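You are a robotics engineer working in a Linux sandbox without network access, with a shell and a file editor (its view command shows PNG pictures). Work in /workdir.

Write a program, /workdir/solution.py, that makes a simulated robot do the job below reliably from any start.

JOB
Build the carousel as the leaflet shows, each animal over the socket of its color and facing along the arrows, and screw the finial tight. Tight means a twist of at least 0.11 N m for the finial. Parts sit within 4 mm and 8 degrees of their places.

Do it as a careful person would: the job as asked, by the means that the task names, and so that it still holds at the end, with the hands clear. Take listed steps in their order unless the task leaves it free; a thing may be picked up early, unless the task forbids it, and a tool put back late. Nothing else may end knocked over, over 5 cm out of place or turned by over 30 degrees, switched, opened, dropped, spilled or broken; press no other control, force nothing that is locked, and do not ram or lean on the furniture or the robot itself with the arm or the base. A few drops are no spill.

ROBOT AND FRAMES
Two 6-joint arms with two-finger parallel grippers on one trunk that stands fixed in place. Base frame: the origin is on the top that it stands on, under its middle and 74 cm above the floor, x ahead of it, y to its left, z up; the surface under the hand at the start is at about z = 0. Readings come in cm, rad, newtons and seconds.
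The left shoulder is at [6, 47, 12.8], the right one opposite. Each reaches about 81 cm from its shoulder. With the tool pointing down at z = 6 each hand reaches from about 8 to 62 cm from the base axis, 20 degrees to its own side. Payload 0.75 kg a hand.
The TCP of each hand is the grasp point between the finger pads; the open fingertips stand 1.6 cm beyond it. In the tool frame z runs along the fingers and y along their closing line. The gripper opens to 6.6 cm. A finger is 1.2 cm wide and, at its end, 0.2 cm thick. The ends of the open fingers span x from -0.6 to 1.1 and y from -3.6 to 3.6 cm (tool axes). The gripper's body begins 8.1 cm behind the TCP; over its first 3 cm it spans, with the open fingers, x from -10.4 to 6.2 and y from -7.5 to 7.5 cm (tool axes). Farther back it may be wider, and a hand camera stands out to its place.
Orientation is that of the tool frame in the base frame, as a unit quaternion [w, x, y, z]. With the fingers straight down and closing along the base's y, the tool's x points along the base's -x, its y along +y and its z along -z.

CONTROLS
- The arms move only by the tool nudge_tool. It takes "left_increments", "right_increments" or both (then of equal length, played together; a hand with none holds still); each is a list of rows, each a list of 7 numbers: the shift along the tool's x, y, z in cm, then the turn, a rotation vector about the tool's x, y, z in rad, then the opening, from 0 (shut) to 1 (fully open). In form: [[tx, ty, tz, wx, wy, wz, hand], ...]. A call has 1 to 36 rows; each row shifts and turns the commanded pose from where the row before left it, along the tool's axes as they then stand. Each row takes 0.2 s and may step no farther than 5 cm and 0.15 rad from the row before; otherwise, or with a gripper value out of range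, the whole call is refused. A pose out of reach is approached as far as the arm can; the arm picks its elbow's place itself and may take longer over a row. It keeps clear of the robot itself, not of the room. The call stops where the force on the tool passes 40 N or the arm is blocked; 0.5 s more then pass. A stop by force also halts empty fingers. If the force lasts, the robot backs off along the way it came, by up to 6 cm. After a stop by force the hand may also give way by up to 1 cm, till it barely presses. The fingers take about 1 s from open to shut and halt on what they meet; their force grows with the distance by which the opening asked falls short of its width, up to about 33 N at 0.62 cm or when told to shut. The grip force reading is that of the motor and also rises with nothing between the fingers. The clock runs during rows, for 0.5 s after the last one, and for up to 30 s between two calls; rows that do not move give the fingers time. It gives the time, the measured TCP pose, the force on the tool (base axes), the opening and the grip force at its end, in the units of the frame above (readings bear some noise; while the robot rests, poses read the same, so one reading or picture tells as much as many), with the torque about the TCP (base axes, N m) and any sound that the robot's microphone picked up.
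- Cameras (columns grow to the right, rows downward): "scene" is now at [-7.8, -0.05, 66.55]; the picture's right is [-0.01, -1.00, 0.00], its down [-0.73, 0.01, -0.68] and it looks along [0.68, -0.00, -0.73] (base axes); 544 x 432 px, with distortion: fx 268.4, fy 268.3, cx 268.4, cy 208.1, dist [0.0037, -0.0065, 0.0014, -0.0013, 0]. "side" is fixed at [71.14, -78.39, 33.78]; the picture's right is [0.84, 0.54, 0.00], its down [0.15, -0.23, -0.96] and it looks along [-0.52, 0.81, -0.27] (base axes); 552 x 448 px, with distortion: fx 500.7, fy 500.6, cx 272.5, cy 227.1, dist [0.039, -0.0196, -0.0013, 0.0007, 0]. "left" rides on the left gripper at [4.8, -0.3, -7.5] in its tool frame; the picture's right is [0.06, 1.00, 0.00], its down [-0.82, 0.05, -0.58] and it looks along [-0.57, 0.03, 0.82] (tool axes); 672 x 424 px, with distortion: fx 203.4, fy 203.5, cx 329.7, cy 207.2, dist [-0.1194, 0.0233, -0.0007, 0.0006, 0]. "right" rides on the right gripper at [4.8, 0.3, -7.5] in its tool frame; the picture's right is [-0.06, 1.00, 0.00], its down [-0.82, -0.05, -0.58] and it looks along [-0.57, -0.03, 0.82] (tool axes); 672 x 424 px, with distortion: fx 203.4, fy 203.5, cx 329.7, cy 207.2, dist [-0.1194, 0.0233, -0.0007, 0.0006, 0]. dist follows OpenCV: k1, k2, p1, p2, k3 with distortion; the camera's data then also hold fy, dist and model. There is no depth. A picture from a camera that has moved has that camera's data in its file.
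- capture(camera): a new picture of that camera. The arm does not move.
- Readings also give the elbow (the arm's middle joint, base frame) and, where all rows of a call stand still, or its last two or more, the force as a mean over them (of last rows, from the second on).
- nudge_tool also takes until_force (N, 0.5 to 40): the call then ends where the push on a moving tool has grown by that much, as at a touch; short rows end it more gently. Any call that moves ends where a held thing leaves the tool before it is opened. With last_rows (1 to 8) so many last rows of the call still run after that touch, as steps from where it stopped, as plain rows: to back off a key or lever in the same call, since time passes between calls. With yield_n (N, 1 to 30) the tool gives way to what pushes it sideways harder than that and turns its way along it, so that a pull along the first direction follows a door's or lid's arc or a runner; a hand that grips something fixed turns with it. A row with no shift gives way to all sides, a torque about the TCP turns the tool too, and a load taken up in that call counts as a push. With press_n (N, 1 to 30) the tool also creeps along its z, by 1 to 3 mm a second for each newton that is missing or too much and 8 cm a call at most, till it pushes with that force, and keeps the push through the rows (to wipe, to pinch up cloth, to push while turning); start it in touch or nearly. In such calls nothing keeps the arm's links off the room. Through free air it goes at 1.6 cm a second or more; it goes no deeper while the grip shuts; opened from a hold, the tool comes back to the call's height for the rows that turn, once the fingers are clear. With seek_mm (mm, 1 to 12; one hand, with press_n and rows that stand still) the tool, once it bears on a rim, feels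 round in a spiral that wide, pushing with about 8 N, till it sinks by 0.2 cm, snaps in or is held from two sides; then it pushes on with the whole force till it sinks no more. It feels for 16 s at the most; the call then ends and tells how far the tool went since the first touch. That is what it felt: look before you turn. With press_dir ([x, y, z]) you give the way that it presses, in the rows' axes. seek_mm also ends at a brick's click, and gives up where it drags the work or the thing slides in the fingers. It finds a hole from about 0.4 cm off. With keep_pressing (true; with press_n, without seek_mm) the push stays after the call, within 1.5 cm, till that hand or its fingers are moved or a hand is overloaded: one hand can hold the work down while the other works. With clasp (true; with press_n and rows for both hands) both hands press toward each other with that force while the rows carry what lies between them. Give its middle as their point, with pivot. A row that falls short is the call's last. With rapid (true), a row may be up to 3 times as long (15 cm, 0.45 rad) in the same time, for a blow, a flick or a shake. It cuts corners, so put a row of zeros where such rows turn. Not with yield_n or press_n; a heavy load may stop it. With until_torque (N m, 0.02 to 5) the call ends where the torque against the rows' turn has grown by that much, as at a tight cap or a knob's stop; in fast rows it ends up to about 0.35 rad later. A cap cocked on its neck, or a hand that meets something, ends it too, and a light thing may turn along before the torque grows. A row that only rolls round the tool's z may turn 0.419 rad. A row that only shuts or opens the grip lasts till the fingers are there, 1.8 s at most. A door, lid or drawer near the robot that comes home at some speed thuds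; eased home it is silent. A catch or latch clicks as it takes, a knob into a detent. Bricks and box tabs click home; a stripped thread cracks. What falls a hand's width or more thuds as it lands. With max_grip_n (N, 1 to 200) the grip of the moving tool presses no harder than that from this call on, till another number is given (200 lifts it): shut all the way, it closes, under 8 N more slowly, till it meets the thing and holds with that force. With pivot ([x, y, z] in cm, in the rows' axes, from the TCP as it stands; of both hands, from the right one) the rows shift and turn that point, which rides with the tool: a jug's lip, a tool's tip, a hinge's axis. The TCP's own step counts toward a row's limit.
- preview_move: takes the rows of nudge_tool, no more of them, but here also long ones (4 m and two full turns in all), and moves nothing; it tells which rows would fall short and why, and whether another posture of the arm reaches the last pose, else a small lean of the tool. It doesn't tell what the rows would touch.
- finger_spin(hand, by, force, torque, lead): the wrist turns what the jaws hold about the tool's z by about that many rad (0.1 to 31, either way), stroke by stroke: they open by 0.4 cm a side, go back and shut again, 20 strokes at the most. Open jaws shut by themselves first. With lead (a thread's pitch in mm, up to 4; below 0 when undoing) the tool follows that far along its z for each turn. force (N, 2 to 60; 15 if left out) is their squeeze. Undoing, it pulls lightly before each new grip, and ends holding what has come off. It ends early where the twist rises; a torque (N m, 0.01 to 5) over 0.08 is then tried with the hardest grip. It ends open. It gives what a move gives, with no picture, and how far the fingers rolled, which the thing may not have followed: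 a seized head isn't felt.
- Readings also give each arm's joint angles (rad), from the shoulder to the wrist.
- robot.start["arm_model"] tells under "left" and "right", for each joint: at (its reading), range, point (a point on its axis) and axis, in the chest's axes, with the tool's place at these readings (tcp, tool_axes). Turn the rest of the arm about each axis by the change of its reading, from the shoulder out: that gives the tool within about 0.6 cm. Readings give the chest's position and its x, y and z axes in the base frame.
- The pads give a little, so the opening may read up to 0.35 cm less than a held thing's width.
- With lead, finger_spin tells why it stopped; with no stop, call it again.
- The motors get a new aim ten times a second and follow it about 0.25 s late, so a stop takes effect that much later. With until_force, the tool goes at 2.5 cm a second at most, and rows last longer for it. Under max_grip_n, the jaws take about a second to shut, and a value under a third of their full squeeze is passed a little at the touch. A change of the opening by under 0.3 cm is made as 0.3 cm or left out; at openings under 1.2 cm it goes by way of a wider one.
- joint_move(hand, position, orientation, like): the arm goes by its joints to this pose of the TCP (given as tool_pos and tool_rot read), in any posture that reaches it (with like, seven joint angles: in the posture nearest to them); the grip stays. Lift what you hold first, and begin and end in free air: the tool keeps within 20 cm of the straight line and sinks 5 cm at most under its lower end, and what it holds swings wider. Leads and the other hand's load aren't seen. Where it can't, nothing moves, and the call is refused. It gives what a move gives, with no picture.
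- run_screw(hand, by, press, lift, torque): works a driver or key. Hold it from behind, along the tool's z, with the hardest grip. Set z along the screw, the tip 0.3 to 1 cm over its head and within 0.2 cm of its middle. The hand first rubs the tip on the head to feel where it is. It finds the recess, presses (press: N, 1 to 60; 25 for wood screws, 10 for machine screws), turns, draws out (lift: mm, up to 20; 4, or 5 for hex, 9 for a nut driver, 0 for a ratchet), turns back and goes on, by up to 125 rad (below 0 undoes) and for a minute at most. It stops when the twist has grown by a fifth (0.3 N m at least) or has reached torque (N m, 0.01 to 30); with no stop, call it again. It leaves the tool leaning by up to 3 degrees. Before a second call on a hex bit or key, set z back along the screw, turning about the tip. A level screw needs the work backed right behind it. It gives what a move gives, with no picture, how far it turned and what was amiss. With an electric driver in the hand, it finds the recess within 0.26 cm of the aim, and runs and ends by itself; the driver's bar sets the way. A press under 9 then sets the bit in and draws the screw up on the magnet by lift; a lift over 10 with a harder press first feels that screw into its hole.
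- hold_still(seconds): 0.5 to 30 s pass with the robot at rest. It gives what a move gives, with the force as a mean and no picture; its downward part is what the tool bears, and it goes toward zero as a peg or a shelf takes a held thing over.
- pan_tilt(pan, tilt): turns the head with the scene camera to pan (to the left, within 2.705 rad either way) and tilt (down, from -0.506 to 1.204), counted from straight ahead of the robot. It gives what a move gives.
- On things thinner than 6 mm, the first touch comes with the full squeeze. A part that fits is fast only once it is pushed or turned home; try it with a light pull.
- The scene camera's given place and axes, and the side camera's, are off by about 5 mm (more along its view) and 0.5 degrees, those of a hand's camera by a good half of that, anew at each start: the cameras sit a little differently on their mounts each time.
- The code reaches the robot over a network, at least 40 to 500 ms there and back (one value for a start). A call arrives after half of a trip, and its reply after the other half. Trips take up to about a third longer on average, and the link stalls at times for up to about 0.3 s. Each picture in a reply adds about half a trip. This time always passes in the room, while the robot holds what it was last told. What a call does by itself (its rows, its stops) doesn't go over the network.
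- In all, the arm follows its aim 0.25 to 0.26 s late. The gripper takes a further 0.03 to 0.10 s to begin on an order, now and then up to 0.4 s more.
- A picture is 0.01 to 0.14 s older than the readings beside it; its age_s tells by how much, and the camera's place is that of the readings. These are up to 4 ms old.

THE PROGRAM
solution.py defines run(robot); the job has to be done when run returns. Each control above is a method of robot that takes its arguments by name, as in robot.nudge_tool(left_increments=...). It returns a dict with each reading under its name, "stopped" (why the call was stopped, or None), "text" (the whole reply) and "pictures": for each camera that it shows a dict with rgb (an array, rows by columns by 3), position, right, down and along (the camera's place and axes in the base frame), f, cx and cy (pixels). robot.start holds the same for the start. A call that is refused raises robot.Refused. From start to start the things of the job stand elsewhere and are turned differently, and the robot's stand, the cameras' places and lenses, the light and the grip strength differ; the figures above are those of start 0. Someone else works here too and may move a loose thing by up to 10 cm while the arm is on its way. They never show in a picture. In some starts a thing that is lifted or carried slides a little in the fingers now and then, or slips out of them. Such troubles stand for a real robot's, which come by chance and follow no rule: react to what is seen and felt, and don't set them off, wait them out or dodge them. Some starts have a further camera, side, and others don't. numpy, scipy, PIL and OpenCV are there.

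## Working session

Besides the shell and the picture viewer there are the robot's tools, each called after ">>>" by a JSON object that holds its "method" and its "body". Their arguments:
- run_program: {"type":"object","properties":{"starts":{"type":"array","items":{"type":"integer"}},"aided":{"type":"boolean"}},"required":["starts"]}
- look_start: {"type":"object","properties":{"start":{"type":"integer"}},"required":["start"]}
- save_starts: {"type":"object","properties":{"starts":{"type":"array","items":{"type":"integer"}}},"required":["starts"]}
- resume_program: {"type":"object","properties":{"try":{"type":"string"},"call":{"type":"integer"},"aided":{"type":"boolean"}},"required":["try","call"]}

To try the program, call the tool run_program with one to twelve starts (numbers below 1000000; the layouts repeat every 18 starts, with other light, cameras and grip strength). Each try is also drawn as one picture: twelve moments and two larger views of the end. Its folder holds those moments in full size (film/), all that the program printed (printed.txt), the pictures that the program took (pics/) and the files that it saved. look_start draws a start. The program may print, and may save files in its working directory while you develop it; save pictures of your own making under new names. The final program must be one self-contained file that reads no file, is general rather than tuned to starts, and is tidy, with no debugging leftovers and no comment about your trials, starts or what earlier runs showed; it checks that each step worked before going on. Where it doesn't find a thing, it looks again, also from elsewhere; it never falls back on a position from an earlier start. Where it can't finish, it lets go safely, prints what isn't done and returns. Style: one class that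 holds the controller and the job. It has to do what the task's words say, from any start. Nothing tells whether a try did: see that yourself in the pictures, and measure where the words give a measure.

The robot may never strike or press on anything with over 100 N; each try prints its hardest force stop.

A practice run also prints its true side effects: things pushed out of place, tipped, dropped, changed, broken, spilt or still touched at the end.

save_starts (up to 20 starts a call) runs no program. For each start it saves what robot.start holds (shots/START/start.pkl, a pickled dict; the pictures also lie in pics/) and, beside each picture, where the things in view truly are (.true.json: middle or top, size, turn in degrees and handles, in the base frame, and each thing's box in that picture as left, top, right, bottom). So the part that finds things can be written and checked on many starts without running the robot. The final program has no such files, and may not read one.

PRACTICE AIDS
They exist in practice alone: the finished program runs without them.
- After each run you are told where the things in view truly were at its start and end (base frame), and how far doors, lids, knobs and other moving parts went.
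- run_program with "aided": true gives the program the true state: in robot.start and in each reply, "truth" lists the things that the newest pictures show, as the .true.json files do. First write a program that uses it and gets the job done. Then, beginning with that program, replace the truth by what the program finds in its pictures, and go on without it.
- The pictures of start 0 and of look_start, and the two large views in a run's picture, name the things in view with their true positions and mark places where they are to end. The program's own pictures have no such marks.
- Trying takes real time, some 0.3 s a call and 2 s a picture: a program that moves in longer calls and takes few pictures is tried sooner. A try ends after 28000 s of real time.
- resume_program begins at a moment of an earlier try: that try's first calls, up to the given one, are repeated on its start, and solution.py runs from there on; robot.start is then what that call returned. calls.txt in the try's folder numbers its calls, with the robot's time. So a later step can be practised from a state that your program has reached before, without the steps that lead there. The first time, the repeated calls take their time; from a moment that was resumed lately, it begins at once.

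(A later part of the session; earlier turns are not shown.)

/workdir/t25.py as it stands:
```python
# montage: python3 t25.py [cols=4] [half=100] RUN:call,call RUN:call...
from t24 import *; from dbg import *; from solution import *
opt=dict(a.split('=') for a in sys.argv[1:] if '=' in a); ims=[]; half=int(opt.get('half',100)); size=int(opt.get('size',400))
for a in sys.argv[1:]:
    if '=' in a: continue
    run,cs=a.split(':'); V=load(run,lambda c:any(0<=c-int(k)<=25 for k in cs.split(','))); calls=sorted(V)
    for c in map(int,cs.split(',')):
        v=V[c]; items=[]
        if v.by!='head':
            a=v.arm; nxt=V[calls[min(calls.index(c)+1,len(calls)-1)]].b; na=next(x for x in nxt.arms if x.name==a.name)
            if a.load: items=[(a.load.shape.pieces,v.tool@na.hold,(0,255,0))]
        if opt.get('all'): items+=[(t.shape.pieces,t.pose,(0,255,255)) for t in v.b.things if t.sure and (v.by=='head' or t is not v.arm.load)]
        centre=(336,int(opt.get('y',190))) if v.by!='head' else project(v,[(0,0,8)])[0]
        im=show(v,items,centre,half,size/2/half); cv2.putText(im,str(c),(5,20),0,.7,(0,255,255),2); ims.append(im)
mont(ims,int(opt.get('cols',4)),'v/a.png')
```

>>> {"method": "run_program", "body": {"starts": [90,91,92,93,95,97,99,100,101,103,105,107], "aided": true}}

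```text
start 90: the program ran to its end; ended at 1682 s after 956 calls; force stops 0; side effects: none; picture: runs/036_start90/film.png
truly, at the start (base frame, cm): brass washer middle [26.0, 17.0, 2.2], turned -90.0 degrees; carousel platform middle [43.5, 26.5, 2.7], turned -70.0 degrees; column drum middle [51.8, 1.9, 3.0], turned 95.0 degrees; column drum middle [49.9, -2.6, 3.0], turned 5.0 degrees; striped canopy middle [40.7, -16.7, 3.3], turned 7.0 degrees; crown ring middle [54.5, -30.6, 1.2], turned 152.0 degrees; carousel pole middle [29.0, 41.0, 5.8], turned -90.0 degrees; short bead middle [24.3, -23.7, 1.8], turned -170.0 degrees; wooden duck middle [32.6, -35.2, 3.1], turned -50.0 degrees; carousel pole middle [35.0, 41.0, 5.8], turned -90.0 degrees; long bead middle [21.1, -7.0, 1.4], turned 125.0 degrees; wooden whale middle [29.5, 30.0, 2.8], turned 101.0 degrees; carousel pole middle [41.0, 41.0, 5.8], turned -90.0 degrees; short bead middle [46.8, -36.1, 1.8], turned -2.0 degrees; wooden rabbit middle [24.6, 39.3, 3.2], turned 97.0 degrees; carousel pole middle [47.0, 41.0, 5.8], turned -90.0 degrees
truly, at the end (base frame, cm): brass washer middle [34.5, 4.8, 3.6], turned 171.0 degrees; carousel platform middle [34.4, 4.7, 5.3], turned 173.0 degrees; column drum middle [34.4, 4.8, 8.6], turned 80.0 degrees; column drum middle [34.5, 4.7, 12.2], turned -14.0 degrees; striped canopy middle [34.5, 4.7, 16.1], turned -42.0 degrees; crown ring middle [34.5, 4.7, 18.8], turned -159.0 degrees; carousel pole middle [28.7, 5.5, 9.2], turned 84.0 degrees; short bead middle [35.1, 10.5, 6.6], turned 149.0 degrees; wooden duck middle [35.1, 10.6, 9.1], turned 172.0 degrees; carousel pole middle [33.7, -1.0, 9.2], turned -164.0 degrees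; long bead middle [28.7, 5.5, 7.4], turned 109.0 degrees; wooden whale middle [28.7, 5.5, 10.4], turned -97.0 degrees; carousel pole middle [40.2, 4.1, 9.2], turned 129.0 degrees; short bead middle [33.7, -1.0, 6.6], turned -29.0 degrees; wooden rabbit middle [33.7, -1.1, 9.2], turned -7.0 degrees; carousel pole middle [35.2, 10.5, 9.2], turned -34.0 degrees
Setback: the yellow drum does not go in
The carousel is built, and the finial is tight.
calls 956 clock 1682.3 cpu 47

start 91: the program ran to its end; ended at 1629 s after 1022 calls; force stops 0; side effects: none; picture: runs/036_start91/film.png
truly, at the start (base frame, cm): brass washer middle [26.0, 17.0, 2.2], turned -90.0 degrees; carousel platform middle [43.5, 26.5, 2.7], turned -70.0 degrees; column drum middle [49.2, 0.0, 3.0], turned -90.0 degrees; column drum middle [51.3, 10.9, 3.0], turned -161.0 degrees; striped canopy middle [41.8, -16.7, 3.3], turned -167.0 degrees; crown ring middle [54.4, -34.2, 1.2], turned 106.0 degrees; carousel pole middle [29.0, 41.0, 5.8], turned -90.0 degrees; short bead middle [22.8, -34.1, 1.8], turned -52.0 degrees; wooden duck middle [18.6, -4.1, 0.8], turned 65.0 degrees; carousel pole middle [35.0, 41.0, 5.8], turned -90.0 degrees; long bead middle [26.7, -25.5, 2.6], turned 18.0 degrees; wooden whale middle [20.4, 16.2, 1.9], turned -49.0 degrees; carousel pole middle [41.0, 41.0, 5.8], turned -90.0 degrees; short bead middle [46.9, -40.6, 0.6], turned 45.0 degrees; wooden rabbit middle [24.9, 31.6, 3.2], turned 143.0 degrees; carousel pole middle [47.0, 41.0, 5.8], turned -90.0 degrees
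truly, at the end (base frame, cm): brass washer middle [34.5, 4.6, 3.6], turned -18.0 degrees; carousel platform middle [34.5, 4.6, 5.3], turned 161.0 degrees; column drum middle [34.5, 4.6, 8.6], turned -75.0 degrees; column drum middle [34.5, 4.6, 12.2], turned -137.0 degrees; striped canopy middle [34.5, 4.6, 16.1], turned 120.0 degrees; crown ring middle [34.5, 4.6, 18.8], turned 135.0 degrees; carousel pole middle [29.0, 6.5, 9.2], turned -124.0 degrees; short bead middle [36.4, 10.1, 6.6], turned 155.0 degrees; wooden duck middle [36.4, 10.1, 9.1], turned 158.0 degrees; carousel pole middle [32.6, -0.9, 9.2], turned -14.0 degrees; long bead middle [29.0, 6.6, 7.4], turned 78.0 degrees; wooden whale middle [29.0, 6.6, 10.4], turned -109.0 degrees; carousel pole middle [40.0, 2.7, 9.2], turned -127.0 degrees; short bead middle [32.6, -0.9, 6.6], turned -101.0 degrees; wooden rabbit middle [32.6, -1.0, 9.2], turned -22.0 degrees; carousel pole middle [36.4, 10.1, 9.2], turned -51.0 degrees
Setback: the long bead does not go in
Setback: the left arm stopped: stopped in row 21 (left hand): the held thing left the tool; the commanded pose is now the measured one
The carousel is built, and the finial is tight.
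calls 1022 clock 1628.8 cpu 53

start 92: the program ran to its end; ended at 4749 s after 2437 calls; force stops 0; side effects: none; picture: runs/036_start92/film.png
truly, at the start (base frame, cm): brass washer middle [26.0, 17.0, 2.2], turned -90.0 degrees; carousel platform middle [43.5, 26.5, 2.7], turned -70.0 degrees; column drum middle [46.3, 11.8, 3.0], turned -66.0 degrees; column drum middle [51.0, 5.9, 3.0], turned -54.0 degrees; striped canopy middle [43.5, -17.5, 3.3], turned -90.0 degrees; crown ring middle [47.2, -39.2, 0.6], turned -114.0 degrees; carousel pole middle [29.0, 41.0, 5.8], turned -90.0 degrees; short bead middle [26.3, -18.8, 1.8], turned 93.0 degrees; wooden duck middle [18.3, -21.3, 0.8], turned 93.0 degrees; carousel pole middle [35.0, 41.0, 5.8], turned -90.0 degrees; long bead middle [29.3, -36.1, 2.6], turned -19.0 degrees; wooden whale middle [30.1, 18.7, 2.8], turned 93.0 degrees; carousel pole middle [41.0, 41.0, 5.8], turned -90.0 degrees; short bead middle [54.6, -38.8, 0.6], turned -92.0 degrees; wooden rabbit middle [17.1, 29.8, 2.0], turned -64.0 degrees; carousel pole middle [47.0, 41.0, 5.8], turned -90.0 degrees
truly, at the end (base frame, cm): brass washer middle [34.5, 4.3, 3.6], turned 172.0 degrees; carousel platform middle [34.5, 4.3, 5.3], turned -5.0 degrees; column drum middle [34.5, 4.3, 8.6], turned -46.0 degrees; column drum middle [34.5, 4.3, 12.2], turned 32.0 degrees; striped canopy middle [43.5, -17.5, 3.3], turned -90.0 degrees; crown ring middle [47.2, -39.2, 0.6], turned -114.0 degrees; carousel pole middle [40.3, 3.8, 9.2], turned 102.0 degrees; short bead middle [34.0, -1.4, 6.6], turned -128.0 degrees; wooden duck middle [18.3, -21.3, 0.8], turned 93.0 degrees; carousel pole middle [35.0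, 10.1, 9.2], turned -4.0 degrees; long bead middle [28.8, 4.8, 7.4], turned -108.0 degrees; wooden whale middle [30.1, 18.7, 2.8], turned 93.0 degrees; carousel pole middle [28.7, 4.8, 9.2], turned -33.0 degrees; short bead middle [35.0, 10.1, 6.6], turned -119.0 degrees; wooden rabbit middle [17.1, 29.8, 2.0], turned -64.0 degrees; carousel pole middle [34.0, -1.4, 9.2], turned -128.0 degrees
Setback: the yellow drum is no longer where it was
Setback: the short bead does not go in
Setback: the long bead does not show in its place
Setback: the long bead does not go in
Setback: the long bead is not in view
Setback: the long bead is not in view
Setback: the long bead is not in view
Setback: the long bead is not in view
Setback: the long bead is not in view
Setback: the long bead is not in view
Setback: the long bead is not in view
Setback: the long bead is not in view
Setback: the long bead is not in view
Setback: the long bead is not in view
Setback: the long bead is not in view
Setback: the long bead is not in view
Setback: the long bead is not in view
Setback: the long bead is not in view
Setback: the long bead is not in view
Setback: the long bead is not in view
Setback: the long bead is not in view
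Setback: the long bead is not in view
Setback: the long bead is not in view
Setback: the long bead is not in view
Not done: the long bead at the blue socket
Not done: the rabbit at the pink socket
Not done: the duck at the yellow socket
Not done: the snail at the green socket
Not done: the whale at the blue socket
Not done: the canopy
Not done: the crown ring
Not done: the finial
Not done: screwing the finial tight
calls 2437 clock 4748.7 cpu 173

start 93: the program ran to its end; ended at 1964 s after 1260 calls; force stops 0; side effects: none; picture: runs/036_start93/film.png
truly, at the start (base frame, cm): brass washer middle [26.0, 17.0, 2.2], turned -90.0 degrees; carousel platform middle [42.1, 25.1, 2.7], turned 93.0 degrees; column drum middle [52.3, -4.6, 3.0], turned 87.0 degrees; column drum middle [48.5, 3.5, 3.0], turned -96.0 degrees; striped canopy middle [43.5, -17.5, 3.3], turned -90.0 degrees; crown ring middle [46.9, -32.5, 1.8], turned -18.0 degrees; carousel pole middle [29.0, 41.0, 5.8], turned -90.0 degrees; short bead middle [16.9, -30.9, 0.6], turned 179.0 degrees; wooden duck middle [31.0, -30.1, 3.1], turned 169.0 degrees; carousel pole middle [35.0, 41.0, 5.8], turned -90.0 degrees; long bead middle [22.8, -27.3, 2.6], turned -139.0 degrees; wooden whale middle [20.8, -1.9, 1.6], turned 71.0 degrees; carousel pole middle [41.0, 41.0, 5.8], turned -90.0 degrees; short bead middle [41.9, -34.0, 1.8], turned -19.0 degrees; wooden rabbit middle [19.2, 41.1, 2.0], turned -133.0 degrees; carousel pole middle [47.0, 41.0, 5.8], turned -90.0 degrees
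truly, at the end (base frame, cm): brass washer middle [34.5, 4.7, 3.6], turned -13.0 degrees; carousel platform middle [34.5, 4.7, 5.3], turned -9.0 degrees; column drum middle [34.5, 4.7, 8.6], turned 115.0 degrees; column drum middle [34.5, 4.7, 12.2], turned -63.0 degrees; striped canopy middle [34.5, 4.7, 16.1], turned -103.0 degrees; crown ring middle [34.5, 4.7, 18.8], turned 89.0 degrees; carousel pole middle [40.2, 3.7, 9.2], turned 106.0 degrees; short bead middle [33.6, -1.0, 6.6], turned 12.0 degrees; wooden duck middle [33.7, -1.1, 9.1], turned -8.0 degrees; carousel pole middle [35.4, 10.3, 9.2], turned 1.0 degrees; long bead middle [28.8, 5.6, 7.4], turned 106.0 degrees; wooden whale middle [40.2, 3.7, 10.4], turned 81.0 degrees; carousel pole middle [28.8, 5.5, 9.2], turned -28.0 degrees; short bead middle [35.4, 10.3, 6.6], turned -114.0 degrees; wooden rabbit middle [35.5, 10.3, 9.2], turned 175.0 degrees; carousel pole middle [33.7, -1.0, 9.2], turned -142.0 degrees
Setback: the teal drum does not go in
Setback: the pole does not go in
Setback: the short bead does not go in
Setback: the short bead does not go in
Setback: the short bead does not go in
Setback: the long bead does not show in its place
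Setback: the duck does not go in
The carousel is built, and the finial is tight.
calls 1260 clock 1963.5 cpu 53

start 95: the program ran to its end; ended at 1687 s after 1130 calls; force stops 0; side effects: none; picture: runs/036_start95/film.png
truly, at the start (base frame, cm): brass washer middle [26.0, 17.0, 2.2], turned -90.0 degrees; carousel platform middle [43.5, 26.5, 2.7], turned -70.0 degrees; column drum middle [50.4, 3.4, 3.0], turned -112.0 degrees; column drum middle [51.1, 9.3, 3.0], turned -76.0 degrees; striped canopy middle [43.5, -17.5, 3.3], turned -90.0 degrees; crown ring middle [54.3, -34.6, 1.2], turned 71.0 degrees; carousel pole middle [29.0, 41.0, 5.8], turned -90.0 degrees; short bead middle [19.2, -25.9, 0.6], turned -157.0 degrees; wooden duck middle [30.9, -40.0, 0.8], turned -31.0 degrees; carousel pole middle [35.0, 41.0, 5.8], turned -90.0 degrees; long bead middle [23.8, -10.5, 2.6], turned -63.0 degrees; wooden whale middle [16.3, -7.2, 1.6], turned -32.0 degrees; carousel pole middle [41.0, 41.0, 5.8], turned -90.0 degrees; short bead middle [39.2, -36.1, 1.8], turned -85.0 degrees; wooden rabbit middle [19.7, 41.1, 2.0], turned -14.0 degrees; carousel pole middle [47.0, 41.0, 5.8], turned -90.0 degrees
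truly, at the end (base frame, cm): brass washer middle [34.7, 4.5, 3.6], turned 163.0 degrees; carousel platform middle [34.7, 4.5, 5.3], turned 171.0 degrees; column drum middle [34.7, 4.5, 8.6], turned -99.0 degrees; column drum middle [34.7, 4.5, 12.2], turned -58.0 degrees; striped canopy middle [34.7, 4.5, 16.1], turned -12.0 degrees; crown ring middle [34.7, 4.5, 18.8], turned 133.0 degrees; carousel pole middle [29.0, 5.5, 9.2], turned 87.0 degrees; short bead middle [35.7, 10.2, 6.6], turned 100.0 degrees; wooden duck middle [35.7, 10.2, 9.1], turned 170.0 degrees; carousel pole middle [33.8, -1.3, 9.2], turned -24.0 degrees; long bead middle [29.0, 5.4, 7.4], turned -32.0 degrees; wooden whale middle [29.0, 5.5, 10.4], turned -96.0 degrees; carousel pole middle [40.5, 3.5, 9.2], turned -106.0 degrees; short bead middle [33.8, -1.3, 6.6], turned -170.0 degrees; wooden rabbit middle [33.8, -1.4, 9.2], turned -8.0 degrees; carousel pole middle [35.6, 10.2, 9.2], turned -145.0 degrees
Setback: the yellow drum does not go in
Setback: the short bead does not go in
Setback: the crown ring does not go in
The carousel is built, and the finial is tight.
calls 1130 clock 1687.0 cpu 57

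start 97: the program ran to its end; ended at 1754 s after 1046 calls; force stops 0; side effects: none; picture: runs/036_start97/film.png
truly, at the start (base frame, cm): brass washer middle [26.0, 17.0, 2.2], turned -90.0 degrees; carousel platform middle [43.5, 26.5, 2.7], turned -70.0 degrees; column drum middle [52.1, -0.7, 3.0], turned -90.0 degrees; column drum middle [49.2, 9.0, 3.0], turned -90.0 degrees; striped canopy middle [41.5, -17.7, 3.3], turned -176.0 degrees; crown ring middle [41.0, -38.2, 1.3], turned -166.0 degrees; carousel pole middle [29.0, 41.0, 5.8], turned -90.0 degrees; short bead middle [27.6, -21.2, 1.8], turned 79.0 degrees; wooden duck middle [20.3, -20.8, 1.9], turned 51.0 degrees; carousel pole middle [35.0, 41.0, 5.8], turned -90.0 degrees; long bead middle [22.8, -13.4, 2.6], turned -114.0 degrees; wooden whale middle [16.7, 22.9, 1.6], turned 104.0 degrees; carousel pole middle [41.0, 41.0, 5.8], turned -90.0 degrees; short bead middle [36.9, -31.2, 1.8], turned 148.0 degrees; wooden rabbit middle [18.8, 36.8, 0.8], turned -99.0 degrees; carousel pole middle [47.0, 41.0, 5.8], turned -90.0 degrees
truly, at the end (base frame, cm): brass washer middle [34.5, 4.6, 3.6], turned 164.0 degrees; carousel platform middle [34.5, 4.6, 5.3], turned 162.0 degrees; column drum middle [34.5, 4.6, 8.6], turned -70.0 degrees; column drum middle [34.5, 4.6, 12.2], turned -117.0 degrees; striped canopy middle [34.5, 4.6, 16.1], turned -127.0 degrees; crown ring middle [34.5, 4.6, 18.8], turned -36.0 degrees; carousel pole middle [29.0, 6.3, 9.2], turned -33.0 degrees; short bead middle [32.6, -0.9, 6.6], turned 7.0 degrees; wooden duck middle [36.2, 10.1, 9.1], turned 162.0 degrees; carousel pole middle [32.7, -0.9, 9.2], turned -162.0 degrees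; long bead middle [39.9, 2.9, 7.4], turned 174.0 degrees; wooden whale middle [29.0, 6.3, 10.4], turned -108.0 degrees; carousel pole middle [39.9, 2.9, 9.2], turned 118.0 degrees; short bead middle [36.2, 10.1, 6.6], turned 60.0 degrees; wooden rabbit middle [32.6, -0.9, 9.2], turned -19.0 degrees; carousel pole middle [36.2, 10.1, 9.2], turned -124.0 degrees
Setback: the fingers have missed the teal drum
The carousel is built, and the finial is tight.
calls 1046 clock 1753.5 cpu 67

start 99: the program ran to its end; ended at 1981 s after 1191 calls; force stops 0; side effects: none; picture: runs/036_start99/film.png
truly, at the start (base frame, cm): brass washer middle [21.0, 12.0, 2.2], turned -90.0 degrees; carousel platform middle [38.5, 21.5, 2.7], turned -70.0 degrees; column drum middle [46.9, -7.2, 3.0], turned 162.0 degrees; column drum middle [44.1, 5.4, 3.0], turned -90.0 degrees; striped canopy middle [38.5, -22.5, 3.3], turned -90.0 degrees; crown ring middle [46.4, -40.3, 1.8], turned 48.0 degrees; carousel pole middle [24.0, 36.0, 5.8], turned -90.0 degrees; short bead middle [15.1, -9.9, 0.6], turned -91.0 degrees; wooden duck middle [28.6, -38.3, 3.1], turned -117.0 degrees; carousel pole middle [30.0, 36.0, 5.8], turned -90.0 degrees; long bead middle [17.7, -5.7, 2.6], turned -118.0 degrees; wooden whale middle [15.2, 1.8, 1.6], turned -52.0 degrees; carousel pole middle [36.0, 36.0, 5.8], turned -90.0 degrees; short bead middle [40.9, -33.9, 1.8], turned 91.0 degrees; wooden rabbit middle [21.7, 32.0, 3.2], turned 16.0 degrees; carousel pole middle [42.0, 36.0, 5.8], turned -90.0 degrees
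truly, at the end (base frame, cm): brass washer middle [29.3, -0.6, 3.6], turned -21.0 degrees; carousel platform middle [29.3, -0.6, 5.3], turned 173.0 degrees; column drum middle [29.3, -0.6, 8.6], turned -125.0 degrees; column drum middle [29.3, -0.6, 12.2], turned -58.0 degrees; striped canopy middle [29.3, -0.7, 16.1], turned 24.0 degrees; crown ring middle [29.3, -0.6, 18.8], turned 67.0 degrees; carousel pole middle [23.6, 0.1, 9.2], turned -13.0 degrees; short bead middle [30.0, 5.1, 6.6], turned -76.0 degrees; wooden duck middle [30.0, 5.0, 9.1], turned 174.0 degrees; carousel pole middle [28.6, -6.3, 9.2], turned 10.0 degrees; long bead middle [35.0, -1.3, 7.4], turned -44.0 degrees; wooden whale middle [23.6, 0.0, 10.4], turned -96.0 degrees; carousel pole middle [35.0, -1.3, 9.2], turned -95.0 degrees; short bead middle [28.7, -6.3, 6.6], turned -118.0 degrees; wooden rabbit middle [28.6, -6.3, 9.2], turned -8.0 degrees; carousel pole middle [30.1, 5.1, 9.2], turned -130.0 degrees
Setback: the pole does not go in
Setback: the long bead does not go in
Setback: the long bead does not go in
Setback: the crown ring does not go in
The carousel is built, and the finial is tight.
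calls 1191 clock 1981.1 cpu 60

start 100: the program ran to its end; ended at 1812 s after 1095 calls; force stops 0; side effects: none; picture: runs/036_start100/film.png
truly, at the start (base frame, cm): brass washer middle [21.0, 12.0, 2.2], turned -90.0 degrees; carousel platform middle [38.5, 21.5, 2.7], turned -70.0 degrees; column drum middle [41.6, -4.9, 3.0], turned -126.0 degrees; column drum middle [42.2, 2.4, 3.0], turned 125.0 degrees; striped canopy middle [38.5, -22.5, 3.3], turned -90.0 degrees; crown ring middle [43.1, -38.6, 1.8], turned -178.0 degrees; carousel pole middle [24.0, 36.0, 5.8], turned -90.0 degrees; short bead middle [25.7, -40.4, 1.8], turned -72.0 degrees; wooden duck middle [17.8, -36.2, 3.1], turned 2.0 degrees; carousel pole middle [30.0, 36.0, 5.8], turned -90.0 degrees; long bead middle [12.5, -35.8, 0.9], turned -178.0 degrees; wooden whale middle [11.8, 11.6, 1.6], turned 63.0 degrees; carousel pole middle [36.0, 36.0, 5.8], turned -90.0 degrees; short bead middle [38.0, -43.7, 0.6], turned 87.0 degrees; wooden rabbit middle [12.6, -3.3, 2.0], turned 39.0 degrees; carousel pole middle [42.0, 36.0, 5.8], turned -90.0 degrees
truly, at the end (base frame, cm): brass washer middle [29.4, -0.7, 3.6], turned -78.0 degrees; carousel platform middle [29.4, -0.7, 5.3], turned 170.0 degrees; column drum middle [29.4, -0.7, 8.6], turned -120.0 degrees; column drum middle [29.4, -0.7, 12.2], turned 139.0 degrees; striped canopy middle [29.4, -0.7, 16.1], turned -27.0 degrees; crown ring middle [29.4, -0.7, 18.8], turned -83.0 degrees; carousel pole middle [23.7, 0.3, 9.2], turned 92.0 degrees; short bead middle [30.5, 4.9, 6.6], turned 146.0 degrees; wooden duck middle [30.5, 4.9, 9.1], turned 172.0 degrees; carousel pole middle [28.3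, -6.4, 9.2], turned 3.0 degrees; long bead middle [23.7, 0.3, 7.4], turned 119.0 degrees; wooden whale middle [23.7, 0.2, 10.4], turned -100.0 degrees; carousel pole middle [35.1, -1.7, 9.2], turned -110.0 degrees; short bead middle [28.4, -6.3, 6.6], turned 10.0 degrees; wooden rabbit middle [28.4, -6.3, 9.2], turned -12.0 degrees; carousel pole middle [30.5, 5.0, 9.2], turned -47.0 degrees
Setback: the long bead does not go in
Setback: the right arm stopped: short of its goal
Setback: the snail does not go in
Setback: the canopy does not go in
The carousel is built, and the finial is tight.
calls 1095 clock 1812.0 cpu 53

start 101: the program ran to its end; ended at 2457 s after 1285 calls; force stops 0; side effects: none; picture: runs/036_start101/film.png
truly, at the start (base frame, cm): brass washer middle [21.0, 12.0, 2.2], turned -90.0 degrees; carousel platform middle [38.5, 21.5, 2.7], turned -70.0 degrees; column drum middle [44.5, -9.1, 3.0], turned -27.0 degrees; column drum middle [46.9, 6.6, 3.0], turned 167.0 degrees; striped canopy middle [38.5, -22.5, 3.3], turned -90.0 degrees; crown ring middle [47.5, -38.6, 1.8], turned 35.0 degrees; carousel pole middle [24.0, 36.0, 5.8], turned -90.0 degrees; short bead middle [11.2, -16.2, 0.6], turned -178.0 degrees; wooden duck middle [25.6, -27.1, 3.1], turned 8.0 degrees; carousel pole middle [30.0, 36.0, 5.8], turned -90.0 degrees; long bead middle [23.5, -33.1, 2.6], turned -134.0 degrees; wooden whale middle [15.7, -0.2, 1.6], turned -100.0 degrees; carousel pole middle [36.0, 36.0, 5.8], turned -90.0 degrees; short bead middle [34.1, -34.7, 1.8], turned 26.0 degrees; wooden rabbit middle [11.2, 9.6, 2.0], turned 112.0 degrees; carousel pole middle [42.0, 36.0, 5.8], turned -90.0 degrees
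truly, at the end (base frame, cm): brass washer middle [29.4, -0.6, 3.6], turned -30.0 degrees; carousel platform middle [29.4, -0.7, 5.3], turned 160.0 degrees; column drum middle [29.4, -0.7, 8.6], turned -54.0 degrees; column drum middle [29.4, -0.7, 12.2], turned 140.0 degrees; striped canopy middle [29.4, -0.7, 16.1], turned 25.0 degrees; crown ring middle [29.4, -0.7, 18.8], turned 153.0 degrees; carousel pole middle [23.9, 1.3, 9.2], turned -17.0 degrees; short bead middle [31.3, 4.7, 6.6], turned -108.0 degrees; wooden duck middle [31.3, 4.7, 9.1], turned 160.0 degrees; carousel pole middle [27.3, -6.1, 9.2], turned 0.0 degrees; long bead middle [23.8, 1.2, 7.4], turned 55.0 degrees; wooden whale middle [23.9, 1.2, 10.4], turned -110.0 degrees; carousel pole middle [34.7, -2.6, 9.2], turned -96.0 degrees; short bead middle [27.4, -6.1, 6.6], turned 71.0 degrees; wooden rabbit middle [27.4, -6.1, 9.2], turned -15.0 degrees; carousel pole middle [31.3, 4.7, 9.2], turned -48.0 degrees
Setback: the short bead does not go in
Setback: the short bead does not go in
Setback: the short bead does not go in
Setback: the short bead does not go in
Setback: the short bead does not go in
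Setback: the short bead does not go in
Setback: the rabbit does not go in
Setback: the rabbit does not go in
Setback: the crown ring does not go in
The carousel is built, and the finial is tight.
calls 1285 clock 2457.2 cpu 57

start 103: the program ran to its end; ended at 1892 s after 1135 calls; force stops 0; side effects: none; picture: runs/036_start103/film.png
truly, at the start (base frame, cm): brass washer middle [21.0, 12.0, 2.2], turned -90.0 degrees; carousel platform middle [38.5, 21.5, 2.7], turned -70.0 degrees; column drum middle [44.3, -8.8, 3.0], turned -67.0 degrees; column drum middle [45.8, 7.5, 3.0], turned 31.0 degrees; striped canopy middle [36.4, -21.3, 3.3], turned -87.0 degrees; crown ring middle [46.9, -39.7, 1.8], turned -58.0 degrees; carousel pole middle [24.0, 36.0, 5.8], turned -90.0 degrees; short bead middle [18.5, -16.2, 1.8], turned 165.0 degrees; wooden duck middle [28.7, -41.8, 3.1], turned -88.0 degrees; carousel pole middle [30.0, 36.0, 5.8], turned -90.0 degrees; long bead middle [23.9, -40.3, 2.6], turned -26.0 degrees; wooden whale middle [12.7, 4.2, 0.8], turned -104.0 degrees; carousel pole middle [36.0, 36.0, 5.8], turned -90.0 degrees; short bead middle [30.4, -34.7, 1.8], turned 2.0 degrees; wooden rabbit middle [22.3, 20.4, 3.2], turned -65.0 degrees; carousel pole middle [42.0, 36.0, 5.8], turned -90.0 degrees
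truly, at the end (base frame, cm): brass washer middle [29.3, -0.5, 3.6], turned -109.0 degrees; carousel platform middle [29.3, -0.5, 5.3], turned -40.0 degrees; column drum middle [29.3, -0.5, 8.6], turned -40.0 degrees; column drum middle [29.3, -0.5, 12.2], turned -16.0 degrees; striped canopy middle [29.3, -0.5, 16.1], turned -32.0 degrees; crown ring middle [29.3, -0.5, 18.8], turned -19.0 degrees; carousel pole middle [33.9, -4.2, 9.2], turned -99.0 degrees; short bead middle [25.6, -4.8, 6.6], turned -115.0 degrees; wooden duck middle [25.7, -4.9, 9.1], turned -45.0 degrees; carousel pole middle [33.1, 4.0, 9.2], turned -140.0 degrees; long bead middle [24.9, 3.3, 7.4], turned 120.0 degrees; wooden whale middle [33.9, -4.2, 10.4], turned 47.0 degrees; carousel pole middle [24.9, 3.3, 9.2], turned -58.0 degrees; short bead middle [33.1, 3.9, 6.6], turned 27.0 degrees; wooden rabbit middle [33.1, 3.9, 9.2], turned 135.0 degrees; carousel pole middle [25.6, -4.9, 9.2], turned -60.0 degrees
Setback: the platform does not go in
Setback: the pole does not go in
Setback: the short bead does not go in
The carousel is built, and the finial is tight.
calls 1135 clock 1891.8 cpu 62

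start 105: the program ran to its end; ended at 1564 s after 995 calls; force stops 0; side effects: none; picture: runs/036_start105/film.png
truly, at the start (base frame, cm): brass washer middle [26.0, 17.0, 2.2], turned -90.0 degrees; carousel platform middle [43.5, 26.5, 2.7], turned -70.0 degrees; column drum middle [50.2, -5.4, 3.0], turned 39.0 degrees; column drum middle [46.7, 11.2, 3.0], turned -128.0 degrees; striped canopy middle [43.5, -17.5, 3.3], turned -90.0 degrees; crown ring middle [36.5, -38.8, 1.3], turned -1.0 degrees; carousel pole middle [29.0, 41.0, 5.8], turned -90.0 degrees; short bead middle [15.5, -35.2, 0.6], turned -24.0 degrees; wooden duck middle [29.2, -30.0, 3.1], turned 144.0 degrees; carousel pole middle [35.0, 41.0, 5.8], turned -90.0 degrees; long bead middle [22.8, -25.9, 2.6], turned -101.0 degrees; wooden whale middle [20.1, 7.0, 0.8], turned 93.0 degrees; carousel pole middle [41.0, 41.0, 5.8], turned -90.0 degrees; short bead middle [36.3, -29.9, 1.8], turned 165.0 degrees; wooden rabbit middle [25.0, 23.8, 3.2], turned -130.0 degrees; carousel pole middle [47.0, 41.0, 5.8], turned -90.0 degrees
truly, at the end (base frame, cm): brass washer middle [34.5, 4.7, 3.6], turned 161.0 degrees; carousel platform middle [34.5, 4.7, 5.3], turned 177.0 degrees; column drum middle [34.5, 4.7, 8.6], turned 65.0 degrees; column drum middle [34.5, 4.7, 12.2], turned -55.0 degrees; striped canopy middle [34.5, 4.7, 16.1], turned -36.0 degrees; crown ring middle [34.5, 4.7, 18.8], turned -160.0 degrees; carousel pole middle [28.7, 4.9, 9.2], turned 177.0 degrees; short bead middle [34.2, -1.1, 6.6], turned 120.0 degrees; wooden duck middle [34.8, 10.5, 9.1], turned 177.0 degrees; carousel pole middle [34.2, -1.1, 9.2], turned 6.0 degrees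; long bead middle [28.6, 4.9, 7.4], turned -11.0 degrees; wooden whale middle [28.7, 4.9, 10.4], turned -92.0 degrees; carousel pole middle [40.3, 4.5, 9.2], turned -110.0 degrees; short bead middle [34.8, 10.4, 6.6], turned 72.0 degrees; wooden rabbit middle [34.2, -1.2, 9.2], turned -3.0 degrees; carousel pole middle [34.8, 10.5, 9.2], turned 115.0 degrees
Setback: the fingers have missed the short bead
Setback: the canopy does not go in
The carousel is built, and the finial is tight.
calls 995 clock 1563.7 cpu 53

start 107: the program ran to its end; ended at 1716 s after 1060 calls; force stops 0; side effects: none; picture: runs/036_start107/film.png
truly, at the start (base frame, cm): brass washer middle [26.0, 17.0, 2.2], turned -90.0 degrees; carousel platform middle [43.5, 26.5, 2.7], turned -70.0 degrees; column drum middle [51.0, -3.0, 3.0], turned 44.0 degrees; column drum middle [46.0, 6.0, 3.0], turned 9.0 degrees; striped canopy middle [43.5, -17.5, 3.3], turned -90.0 degrees; crown ring middle [51.7, -34.5, 1.8], turned 127.0 degrees; carousel pole middle [29.0, 41.0, 5.8], turned -90.0 degrees; short bead middle [22.6, -29.0, 1.8], turned -9.0 degrees; wooden duck middle [20.4, -38.2, 1.9], turned 139.0 degrees; carousel pole middle [35.0, 41.0, 5.8], turned -90.0 degrees; long bead middle [16.6, -30.7, 1.4], turned -174.0 degrees; wooden whale middle [35.1, 44.5, 2.8], turned -14.0 degrees; carousel pole middle [41.0, 41.0, 5.8], turned -90.0 degrees; short bead middle [35.3, -31.4, 1.8], turned -109.0 degrees; wooden rabbit middle [24.6, 30.9, 3.2], turned 133.0 degrees; carousel pole middle [47.0, 41.0, 5.8], turned -90.0 degrees
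truly, at the end (base frame, cm): brass washer middle [34.6, 4.5, 3.6], turned 163.0 degrees; carousel platform middle [34.7, 4.5, 5.3], turned -176.0 degrees; column drum middle [34.7, 4.5, 8.6], turned 100.0 degrees; column drum middle [34.7, 4.5, 12.2], turned 85.0 degrees; striped canopy middle [34.7, 4.5, 16.1], turned -43.0 degrees; crown ring middle [34.7, 4.5, 18.8], turned -168.0 degrees; carousel pole middle [28.9, 4.0, 9.2], turned -177.0 degrees; short bead middle [34.3, 10.3, 6.6], turned 63.0 degrees; wooden duck middle [34.3, 10.3, 9.1], turned -177.0 degrees; carousel pole middle [35.1, -1.3, 9.2], turned 8.0 degrees; long bead middle [40.4, 4.9, 7.4], turned -19.0 degrees; wooden whale middle [29.0, 4.0, 10.4], turned -88.0 degrees; carousel pole middle [40.5, 4.9, 9.2], turned -100.0 degrees; short bead middle [35.1, -1.3, 6.6], turned 164.0 degrees; wooden rabbit middle [35.0, -1.3, 9.2], turned 3.0 degrees; carousel pole middle [34.3, 10.3, 9.2], turned 126.0 degrees
Setback: the short bead does not go in
Setback: the long bead does not go in
Setback: the crown ring does not go in
The carousel is built, and the finial is tight.
calls 1060 clock 1716.0 cpu 58
```

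```bash
cd /workdir; sed -n '/^-- long bead/,$p' runs/036_start92/trace.txt | cut -c1-260 | head -90; echo ======; sed -n '/^-- long bead/,/^-- rabbit/p' runs/036_start93/trace.txt | cut -c1-260 | head -60
```

```text
-- long bead green call 469 t 727.5
 examine 475 long bead -> long bead [-5.2 -40.8 1.1] lean 0
 examine 479 long bead -> long bead [5.2 -41.4 1.0] lean 0
 plan right cost 1.4 w 1.9 tilt 38 at [-5.2 -40.8 1.1] lean 0 
  feel 486 [1.6 0.7 0.8 0.1 0.1 0.1] sh 0.67 w 1.74
-- long bead green call 486 t 751.5
  feel 489 [-0.1 0.1 -0.1 -0.0 0.8 -0.0] sh 0.78 w 1.74
  platform [-3.3 -1.1 -1.7] 
  mouth [0.3 -2.5 -0.0] sh 0.73
  feel 491 [0.1 0.1 -0.1 0.0 0.0 0.0] sh 0.76 w 1.74
  feel 495 [-0.2 -0.0 0.4 -0.0 -0.6 -0.0] sh 0.66 w 1.74
  enter True [-1.6 0.2 -6.3] [-2.1 -0.8 -14.0]
  release 496 [-5.84 0.23 6.14] F [1 2 3]
  platform [79.2 -0.2 -4.1] JUMP
  verify long bead [0.0 0.0 0.0 0.0 0.0 0.0] sh 0.00 cov [0.19 0.00]
  platform [79.2 -0.2 -4.1] 
  verify long bead [0.0 0.0 0.0 0.0 0.0 0.0] sh 0.00 cov [0.82 0.00]
  platform [79.2 -0.2 -4.1] 
  verify long bead [0.0 0.0 0.0 0.0 0.0 0.0] sh 0.00 cov [0.82 0.00]
 examine 509 long bead -> None [-1.1 -6.1 6.0] lean 0
Setback: the long bead does not show in its place
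-- long bead green call 510 t 796.4
  anchor 517  
 examine 521 long bead -> None [-2.7 0.7 1.2] lean 0
 sweep 523
 examine 529 long bead -> None [-2.9 0.5 1.2] lean 0
 sweep 531
 sweep 533
 sweep 535
 sweep 538
 examine 545 long bead -> None [-3.8 5.8 1.2] lean 0
 sweep 548
 sweep 550
 examine 554 long bead -> long bead [5.2 -41.1 0.9] lean 0
 sweep 556
 examine 562 long bead -> None [-1.1 -6.1 6.0] lean 0
 examine 569 long bead -> None [3.4 3.4 4.6] lean 0
 examine 575 long bead -> None [-3.4 3.4 4.6] lean 0
 examine 581 long bead -> None [-3.4 -3.4 4.6] lean 0
  anchor 586  
 examine 588 long bead -> None [3.4 -3.4 4.6] lean 0
 examine 597 crown ring -> crown ring [12.7 -44.0 -0.1] lean 0
 plan right cost 1.4 w 1.9 tilt 38 at [5.2 -41.1 0.9] lean 0 
  feel 604 [1.7 0.6 -0.6 0.0 0.3 0.0] sh 0.81 w 1.74
-- long bead green call 604 t 973.1
  feel 606 [0.1 0.2 -0.4 0.1 0.3 0.1] sh 0.78 w 1.74
  platform [79.2 -0.2 -4.1] 
  mouth [6.6 -1.7 0.0] sh 0.89
  feel 608 [0.1 0.0 -0.2 0.0 0.0 0.0] sh 0.80 w 1.74
  enter False [-0.9 0.2 -1.4] [0.6 -0.1 -2.4] [0.5 -0.9 -2.6] [0.4 1.0 -2.3] [0.2 -1.3 -2.2]
Setback: the long bead does not go in
-- long bead green call 641 t 1036.6
  feel 644 [1.4 0.0 0.1 0.1 0.5 0.1] sh 0.78 w 1.66
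  platform [79.2 -0.2 -4.1] 
  mouth [6.1 -1.5 0.0] sh 0.94
  feel 646 [0.0 0.0 -0.1 0.1 0.0 0.1] sh 0.79 w 1.66
  feel 672 [-0.0 0.0 0.3 -0.0 -0.1 -0.0] sh 0.62 w 1.66
  enter True [-1.0 0.9 -1.6] [-1.0 0.2 -1.4] [-1.0 -0.9 -1.4] [-0.5 0.9 -6.8] [0.4 1.5 -9.7]
  release 673 [-0.79 -5.86 7.02] F [0 0 10]
  platform [79.2 -0.2 -4.1] 
  verify long bead [5.0 -2.5 3.1 0.5 -0.1 1.4] sh 0.61 cov [0.35 0.61]
-- long bead blue call 676 t 1094.3
 examine 684 long bead -> None [-2.9 0.8 1.2] lean 0
  anchor 686  
 examine 694 long bead -> None [-2.8 0.9 1.2] lean 0
 sweep 696
 examine 702 long bead -> None [-7.2 -4.9 1.2] lean 0
 sweep 704
 sweep 706
 sweep 708
 sweep 711
 examine 718 long bead -> None [-4.0 5.8 1.2] lean 0
 sweep 721
 examine 729 long bead -> None [-0.4 0.5 1.2] lean 0
 sweep 732
 sweep 734
 examine 741 long bead -> None [1.1 5.3 6.0] lean 0
 examine 747 long bead -> None [3.4 3.4 4.6] lean 0
 examine 753 long bead -> None [-3.4 3.4 4.6] lean 0
 examine 759 long bead -> None [-3.4 -3.4 4.6] lean 0
 examine 765 long bead -> None [3.4 -3.4 4.6] lean 0
Setback: the long bead is not in view
-- long bead blue call 766 t 1289.5
 examine 773 long bead -> None [-2.8 0.9 1.2] lean 0
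 examine 782 long bead -> None [-2.8 0.9 1.2] lean 0
 sweep 784
 examine 790 long bead -> None [-7.0 -5.1 1.2] lean 0
 sweep 792
 sweep 794
 sweep 796
======
-- long bead green call 642 t 1010.8
  anchor 644  
 examine 648 long bead -> long bead [23.0 -43.0 1.0] lean 90
 examine 652 duck -> duck [-3.5 -34.7 1.1] lean 0
 plan right cost 1.3 w 1.9 tilt 38 at [-11.6 -31.9 1.2] lean 0 
  feel 659 [1.5 0.7 0.2 0.1 -0.2 0.1] sh 0.82 w 1.69
-- long bead green call 659 t 1033.3
  feel 662 [-0.1 0.1 -0.1 0.0 0.1 0.0] sh 0.65 w 1.69
  platform [-3.4 0.3 -4.7] 
  mouth [-0.4 -1.2 -0.0] sh 0.73
  feel 664 [-0.0 0.0 0.2 0.1 -0.1 0.0] sh 0.74 w 1.69
  feel 685 [0.0 0.0 0.1 -0.0 0.3 -0.0] sh 0.68 w 1.67
  enter True [-0.0 -1.1 -0.8] [-0.3 0.4 -1.0] [1.5 -0.3 -1.0] [-0.5 1.0 -6.7] [0.4 0.2 -12.5]
  release 686 [-5.68 0.12 6.26] F [-1 -1 2]
  platform [82.9 0.5 -4.1] JUMP
  verify long bead [0.0 0.0 0.0 0.0 0.0 -0.0] sh 0.00 cov [0.07 0.00]
  platform [82.9 0.5 -4.1] 
  verify long bead [0.0 0.0 0.0 0.0 0.0 -0.0] sh 0.00 cov [0.71 0.00]
  platform [-4.1 0.4 -3.7] JUMP
  verify long bead [0.4 0.1 0.5 0.1 0.1 -0.4] sh 0.39 cov [0.52 0.77]
 examine 698 long bead -> long bead [-5.6 0.1 6.0] lean 0
Setback: the long bead does not show in its place
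-- long bead green call 699 t 1106.1
-- long bead blue call 700 t 1106.1
 plan right cost 4.1 w 1.9 tilt 52 at [23.0 -43.0 1.0] lean 90 
  feel 711 [-0.7 0.5 -0.7 0.0 -0.3 0.1] sh 0.82 w 1.71
-- long bead blue call 711 t 1119.3
  feel 713 [0.1 0.1 -0.6 0.0 -0.1 0.0] sh 0.82 w 1.71
  platform [-4.7 1.6 -4.4] 
  mouth [-0.3 0.8 0.0] sh 0.87
  feel 719 [0.1 0.1 -0.3 -0.0 -0.2 -0.0] sh 0.89 w 1.71
  feel 742 [0.0 0.0 -0.1 0.0 0.1 0.0] sh 0.91 w 1.69
  enter True [-1.8 0.1 -1.4] [-2.0 0.4 -1.2] [-0.3 -0.1 -1.3] [-0.8 -1.2 -6.7] [-1.2 -1.3 -10.8]
  release 743 [5.97 -0.63 6.50] F [0 0 3]
  platform [-3.3 1.4 -4.7] 
  verify long bead [0.4 -0.6 0.7 0.0 0.1 1.6] sh 0.85 cov [0.62 0.86]
-- rabbit pink call 746 t 1173.4
```

```bash
cd /workdir; UPTO=770 python3 t24.py 036_start92 | tr ')' '\n' | tr -d '\n' | grep -o "(49[0-9], '[a-z_]*'\|(50[0-9], '[a-z_]*'" | tr '\n' ' '; UPTO=700 python3 t24.py 036_start93 | tr ')' '\n' | tr -d '\n' | grep -o "(6[89][0-9], '[a-z_]*'" | tr '\n' ' '; grep -c JUMP runs/03[2356]_start*/trace.txt | grep -v ":0"; grep -n "JUMP" -B8 dev/*.py | head -30
```

```text
(491, 'feel' (495, 'feel' (499, 'insert' (501, 'views_of' (503, 'views_of' (505, 'views_of' (507, 'views_of' (509, 'views_of' (685, 'feel' (689, 'insert' (691, 'views_of' (693, 'views_of' (696, 'views_of' (698, 'views_of' runs/032_start39/trace.txt:1
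runs/032_start44/trace.txt:2
runs/032_start48/trace.txt:4
runs/032_start53/trace.txt:1
runs/033_start54/trace.txt:1
runs/033_start55/trace.txt:1
runs/033_start57/trace.txt:1
runs/033_start60/trace.txt:3
runs/033_start61/trace.txt:4
runs/033_start63/trace.txt:1
runs/033_start66/trace.txt:1
runs/033_start67/trace.txt:2
runs/033_start70/trace.txt:3
runs/035_start76/trace.txt:1
runs/035_start77/trace.txt:3
runs/035_start80/trace.txt:2
runs/035_start81/trace.txt:2
runs/036_start103/trace.txt:3
runs/036_start92/trace.txt:1
runs/036_start93/trace.txt:2
runs/036_start97/trace.txt:2
dev/trace.py-23-    if not OFFLINE and not str(a[0]).startswith('--'): _print(*a, **k)
dev/trace.py-24-def _pads(h, h0): P = shift([0.35, 0, 1]); return _f(untwist(inverse(P) @ h @ inverse(h0) @ P) * _K)
dev/trace.py-25-_wrap('plan', lambda b, m, x, th, st: log(' plan', m.arm.name, 'cost %.1f w %.1f' % (m.cost, m.width), 'tilt %.0f' % (180 - lean_of(m.hold) / DEG), 'at', _f(th.pose[:3, 3]), 'lean %.0f' % (lean_of(th.pose) / DEG), '' if m.rest is None else 'rest ' + _f(m.rest[:3, 3])))
dev/trace.py-26-_wrap('feel', lambda b, v, h0, arm: log('  feel', _c(b), _pads(arm.hold, h0), 'sh %.2f w %.2f' % (arm.share, arm.width)), lambda b, arm: arm.hold)
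dev/trace.py-27-_wrap('sight_mouth', lambda b, r, x, v, st: log('  mouth', _f((r[0] - st.mouth) * 10), 'sh %.2f' % r[1]))
dev/trace.py-28-_wrap('examine', lambda b, r, x, t: log(' examine', _c(b), x, '->', t.shape.name if r else None, _f(t.pose[:3, 3]), 'lean %.0f' % (lean_of(t.pose) / DEG)), lambda b, t: t.shape.name)
dev/trace.py-29-_wrap('survey', lambda b, r, x, v, reg: v.focal[0] < 240 and log(' sweep', _c(b)))
dev/trace.py-30-_yaw = lambda b: np.r_[heading(b.seated(PLATFORM).pose[:3, 0]) / DEG, b.seated(PLATFORM).pose[:2, 3] * 10]
dev/trace.py:31:_wrap('track_platform', lambda b, r, y0, v: log('  platform', _f(_yaw(b)), 'JUMP' * int(abs(wrap((_yaw(b) - y0)[0] * DEG)) > 5 * DEG)), lambda b, v: _yaw(b))
```

```bash
cd /workdir; python3 t25.py cols=3 half=200 size=600 y=212 all=1 036_start92:499,501,503 036_start93:689,691,693 2>&1 | tail -3; for f in runs/03[2356]_start*/trace.txt; do awk -v f=$f '/^-- /{s=$2" "$3" "$4" "$5} /  platform \[/{ if ($0~/JUMP/) print substr(f,6,12), s, prev, "->", $2; prev=$2}' $f; done
```

```text
032_start39/ duck yellow call 595 [6.8 -> [12.7
032_start44/ long bead green call [-170.5 -> [-165.2
032_start44/ whale blue call 864 [-167.1 -> [-159.9
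032_start48/ short bead yellow call [-0.9 -> [-9.0
032_start48/ short bead yellow call [-9.0 -> [-1.9
032_start48/ long bead green call [-1.8 -> [75.2
032_start48/ long bead green call [75.2 -> [-7.6
032_start53/ short bead yellow call [176.1 -> [166.6
033_start54/ pole blue call 276 [178.8 -> [-175.8
033_start55/ short bead pink call [-177.0 -> [-171.0
033_start57/ short bead yellow call [1.9 -> [7.0
033_start60/ pole green call 966 [176.2 -> [120.7
033_start60/ pole green call 966 [120.7 -> [138.8
033_start60/ pole green call 966 [138.8 -> [121.9
033_start61/ long bead green call [177.2 -> [-177.1
033_start61/ long bead blue call [-177.3 -> [82.5
033_start61/ long bead blue call [82.5 -> [168.9
033_start61/ long bead blue call [168.9 -> [179.0
033_start63/ pole pink call 289 [178.0 -> [-176.5
033_start66/ pole blue call 286 [-3.9 -> [-11.1
033_start67/ long bead green call [-4.7 -> [39.5
033_start67/ long bead green call [39.5 -> [-6.9
033_start70/ long bead blue call [175.3 -> [72.3
033_start70/ long bead blue call [72.3 -> [163.4
033_start70/ long bead blue call [163.4 -> [175.8
035_start76/ long bead green call [179.8 -> [-172.8
035_start77/ pole yellow call 301 [-179.5 -> [174.0
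035_start77/ pole yellow call 301 [174.0 -> [166.1
035_start77/ pole yellow call 371 [165.9 -> [151.3
035_start80/ pole yellow call 372 [176.6 -> [-175.5
035_start80/ snail green call 785 [-169.8 -> [179.9
035_start81/ short bead yellow call [179.0 -> [-171.1
035_start81/ pole pink call 875 [177.1 -> [171.0
036_start103 pole pink call 293 [0.6 -> [-4.6
036_start103 pole green call 376 [-4.5 -> [1.8
036_start103 long bead green call [4.9 -> [-1.3
036_start92/ long bead green call [-3.3 -> [79.2
036_start93/ long bead green call [-3.4 -> [82.9
036_start93/ long bead green call [82.9 -> [-4.1
036_start97/ short bead yellow call [175.4 -> [31.1
036_start97/ short bead yellow call [31.1 -> [175.2
```

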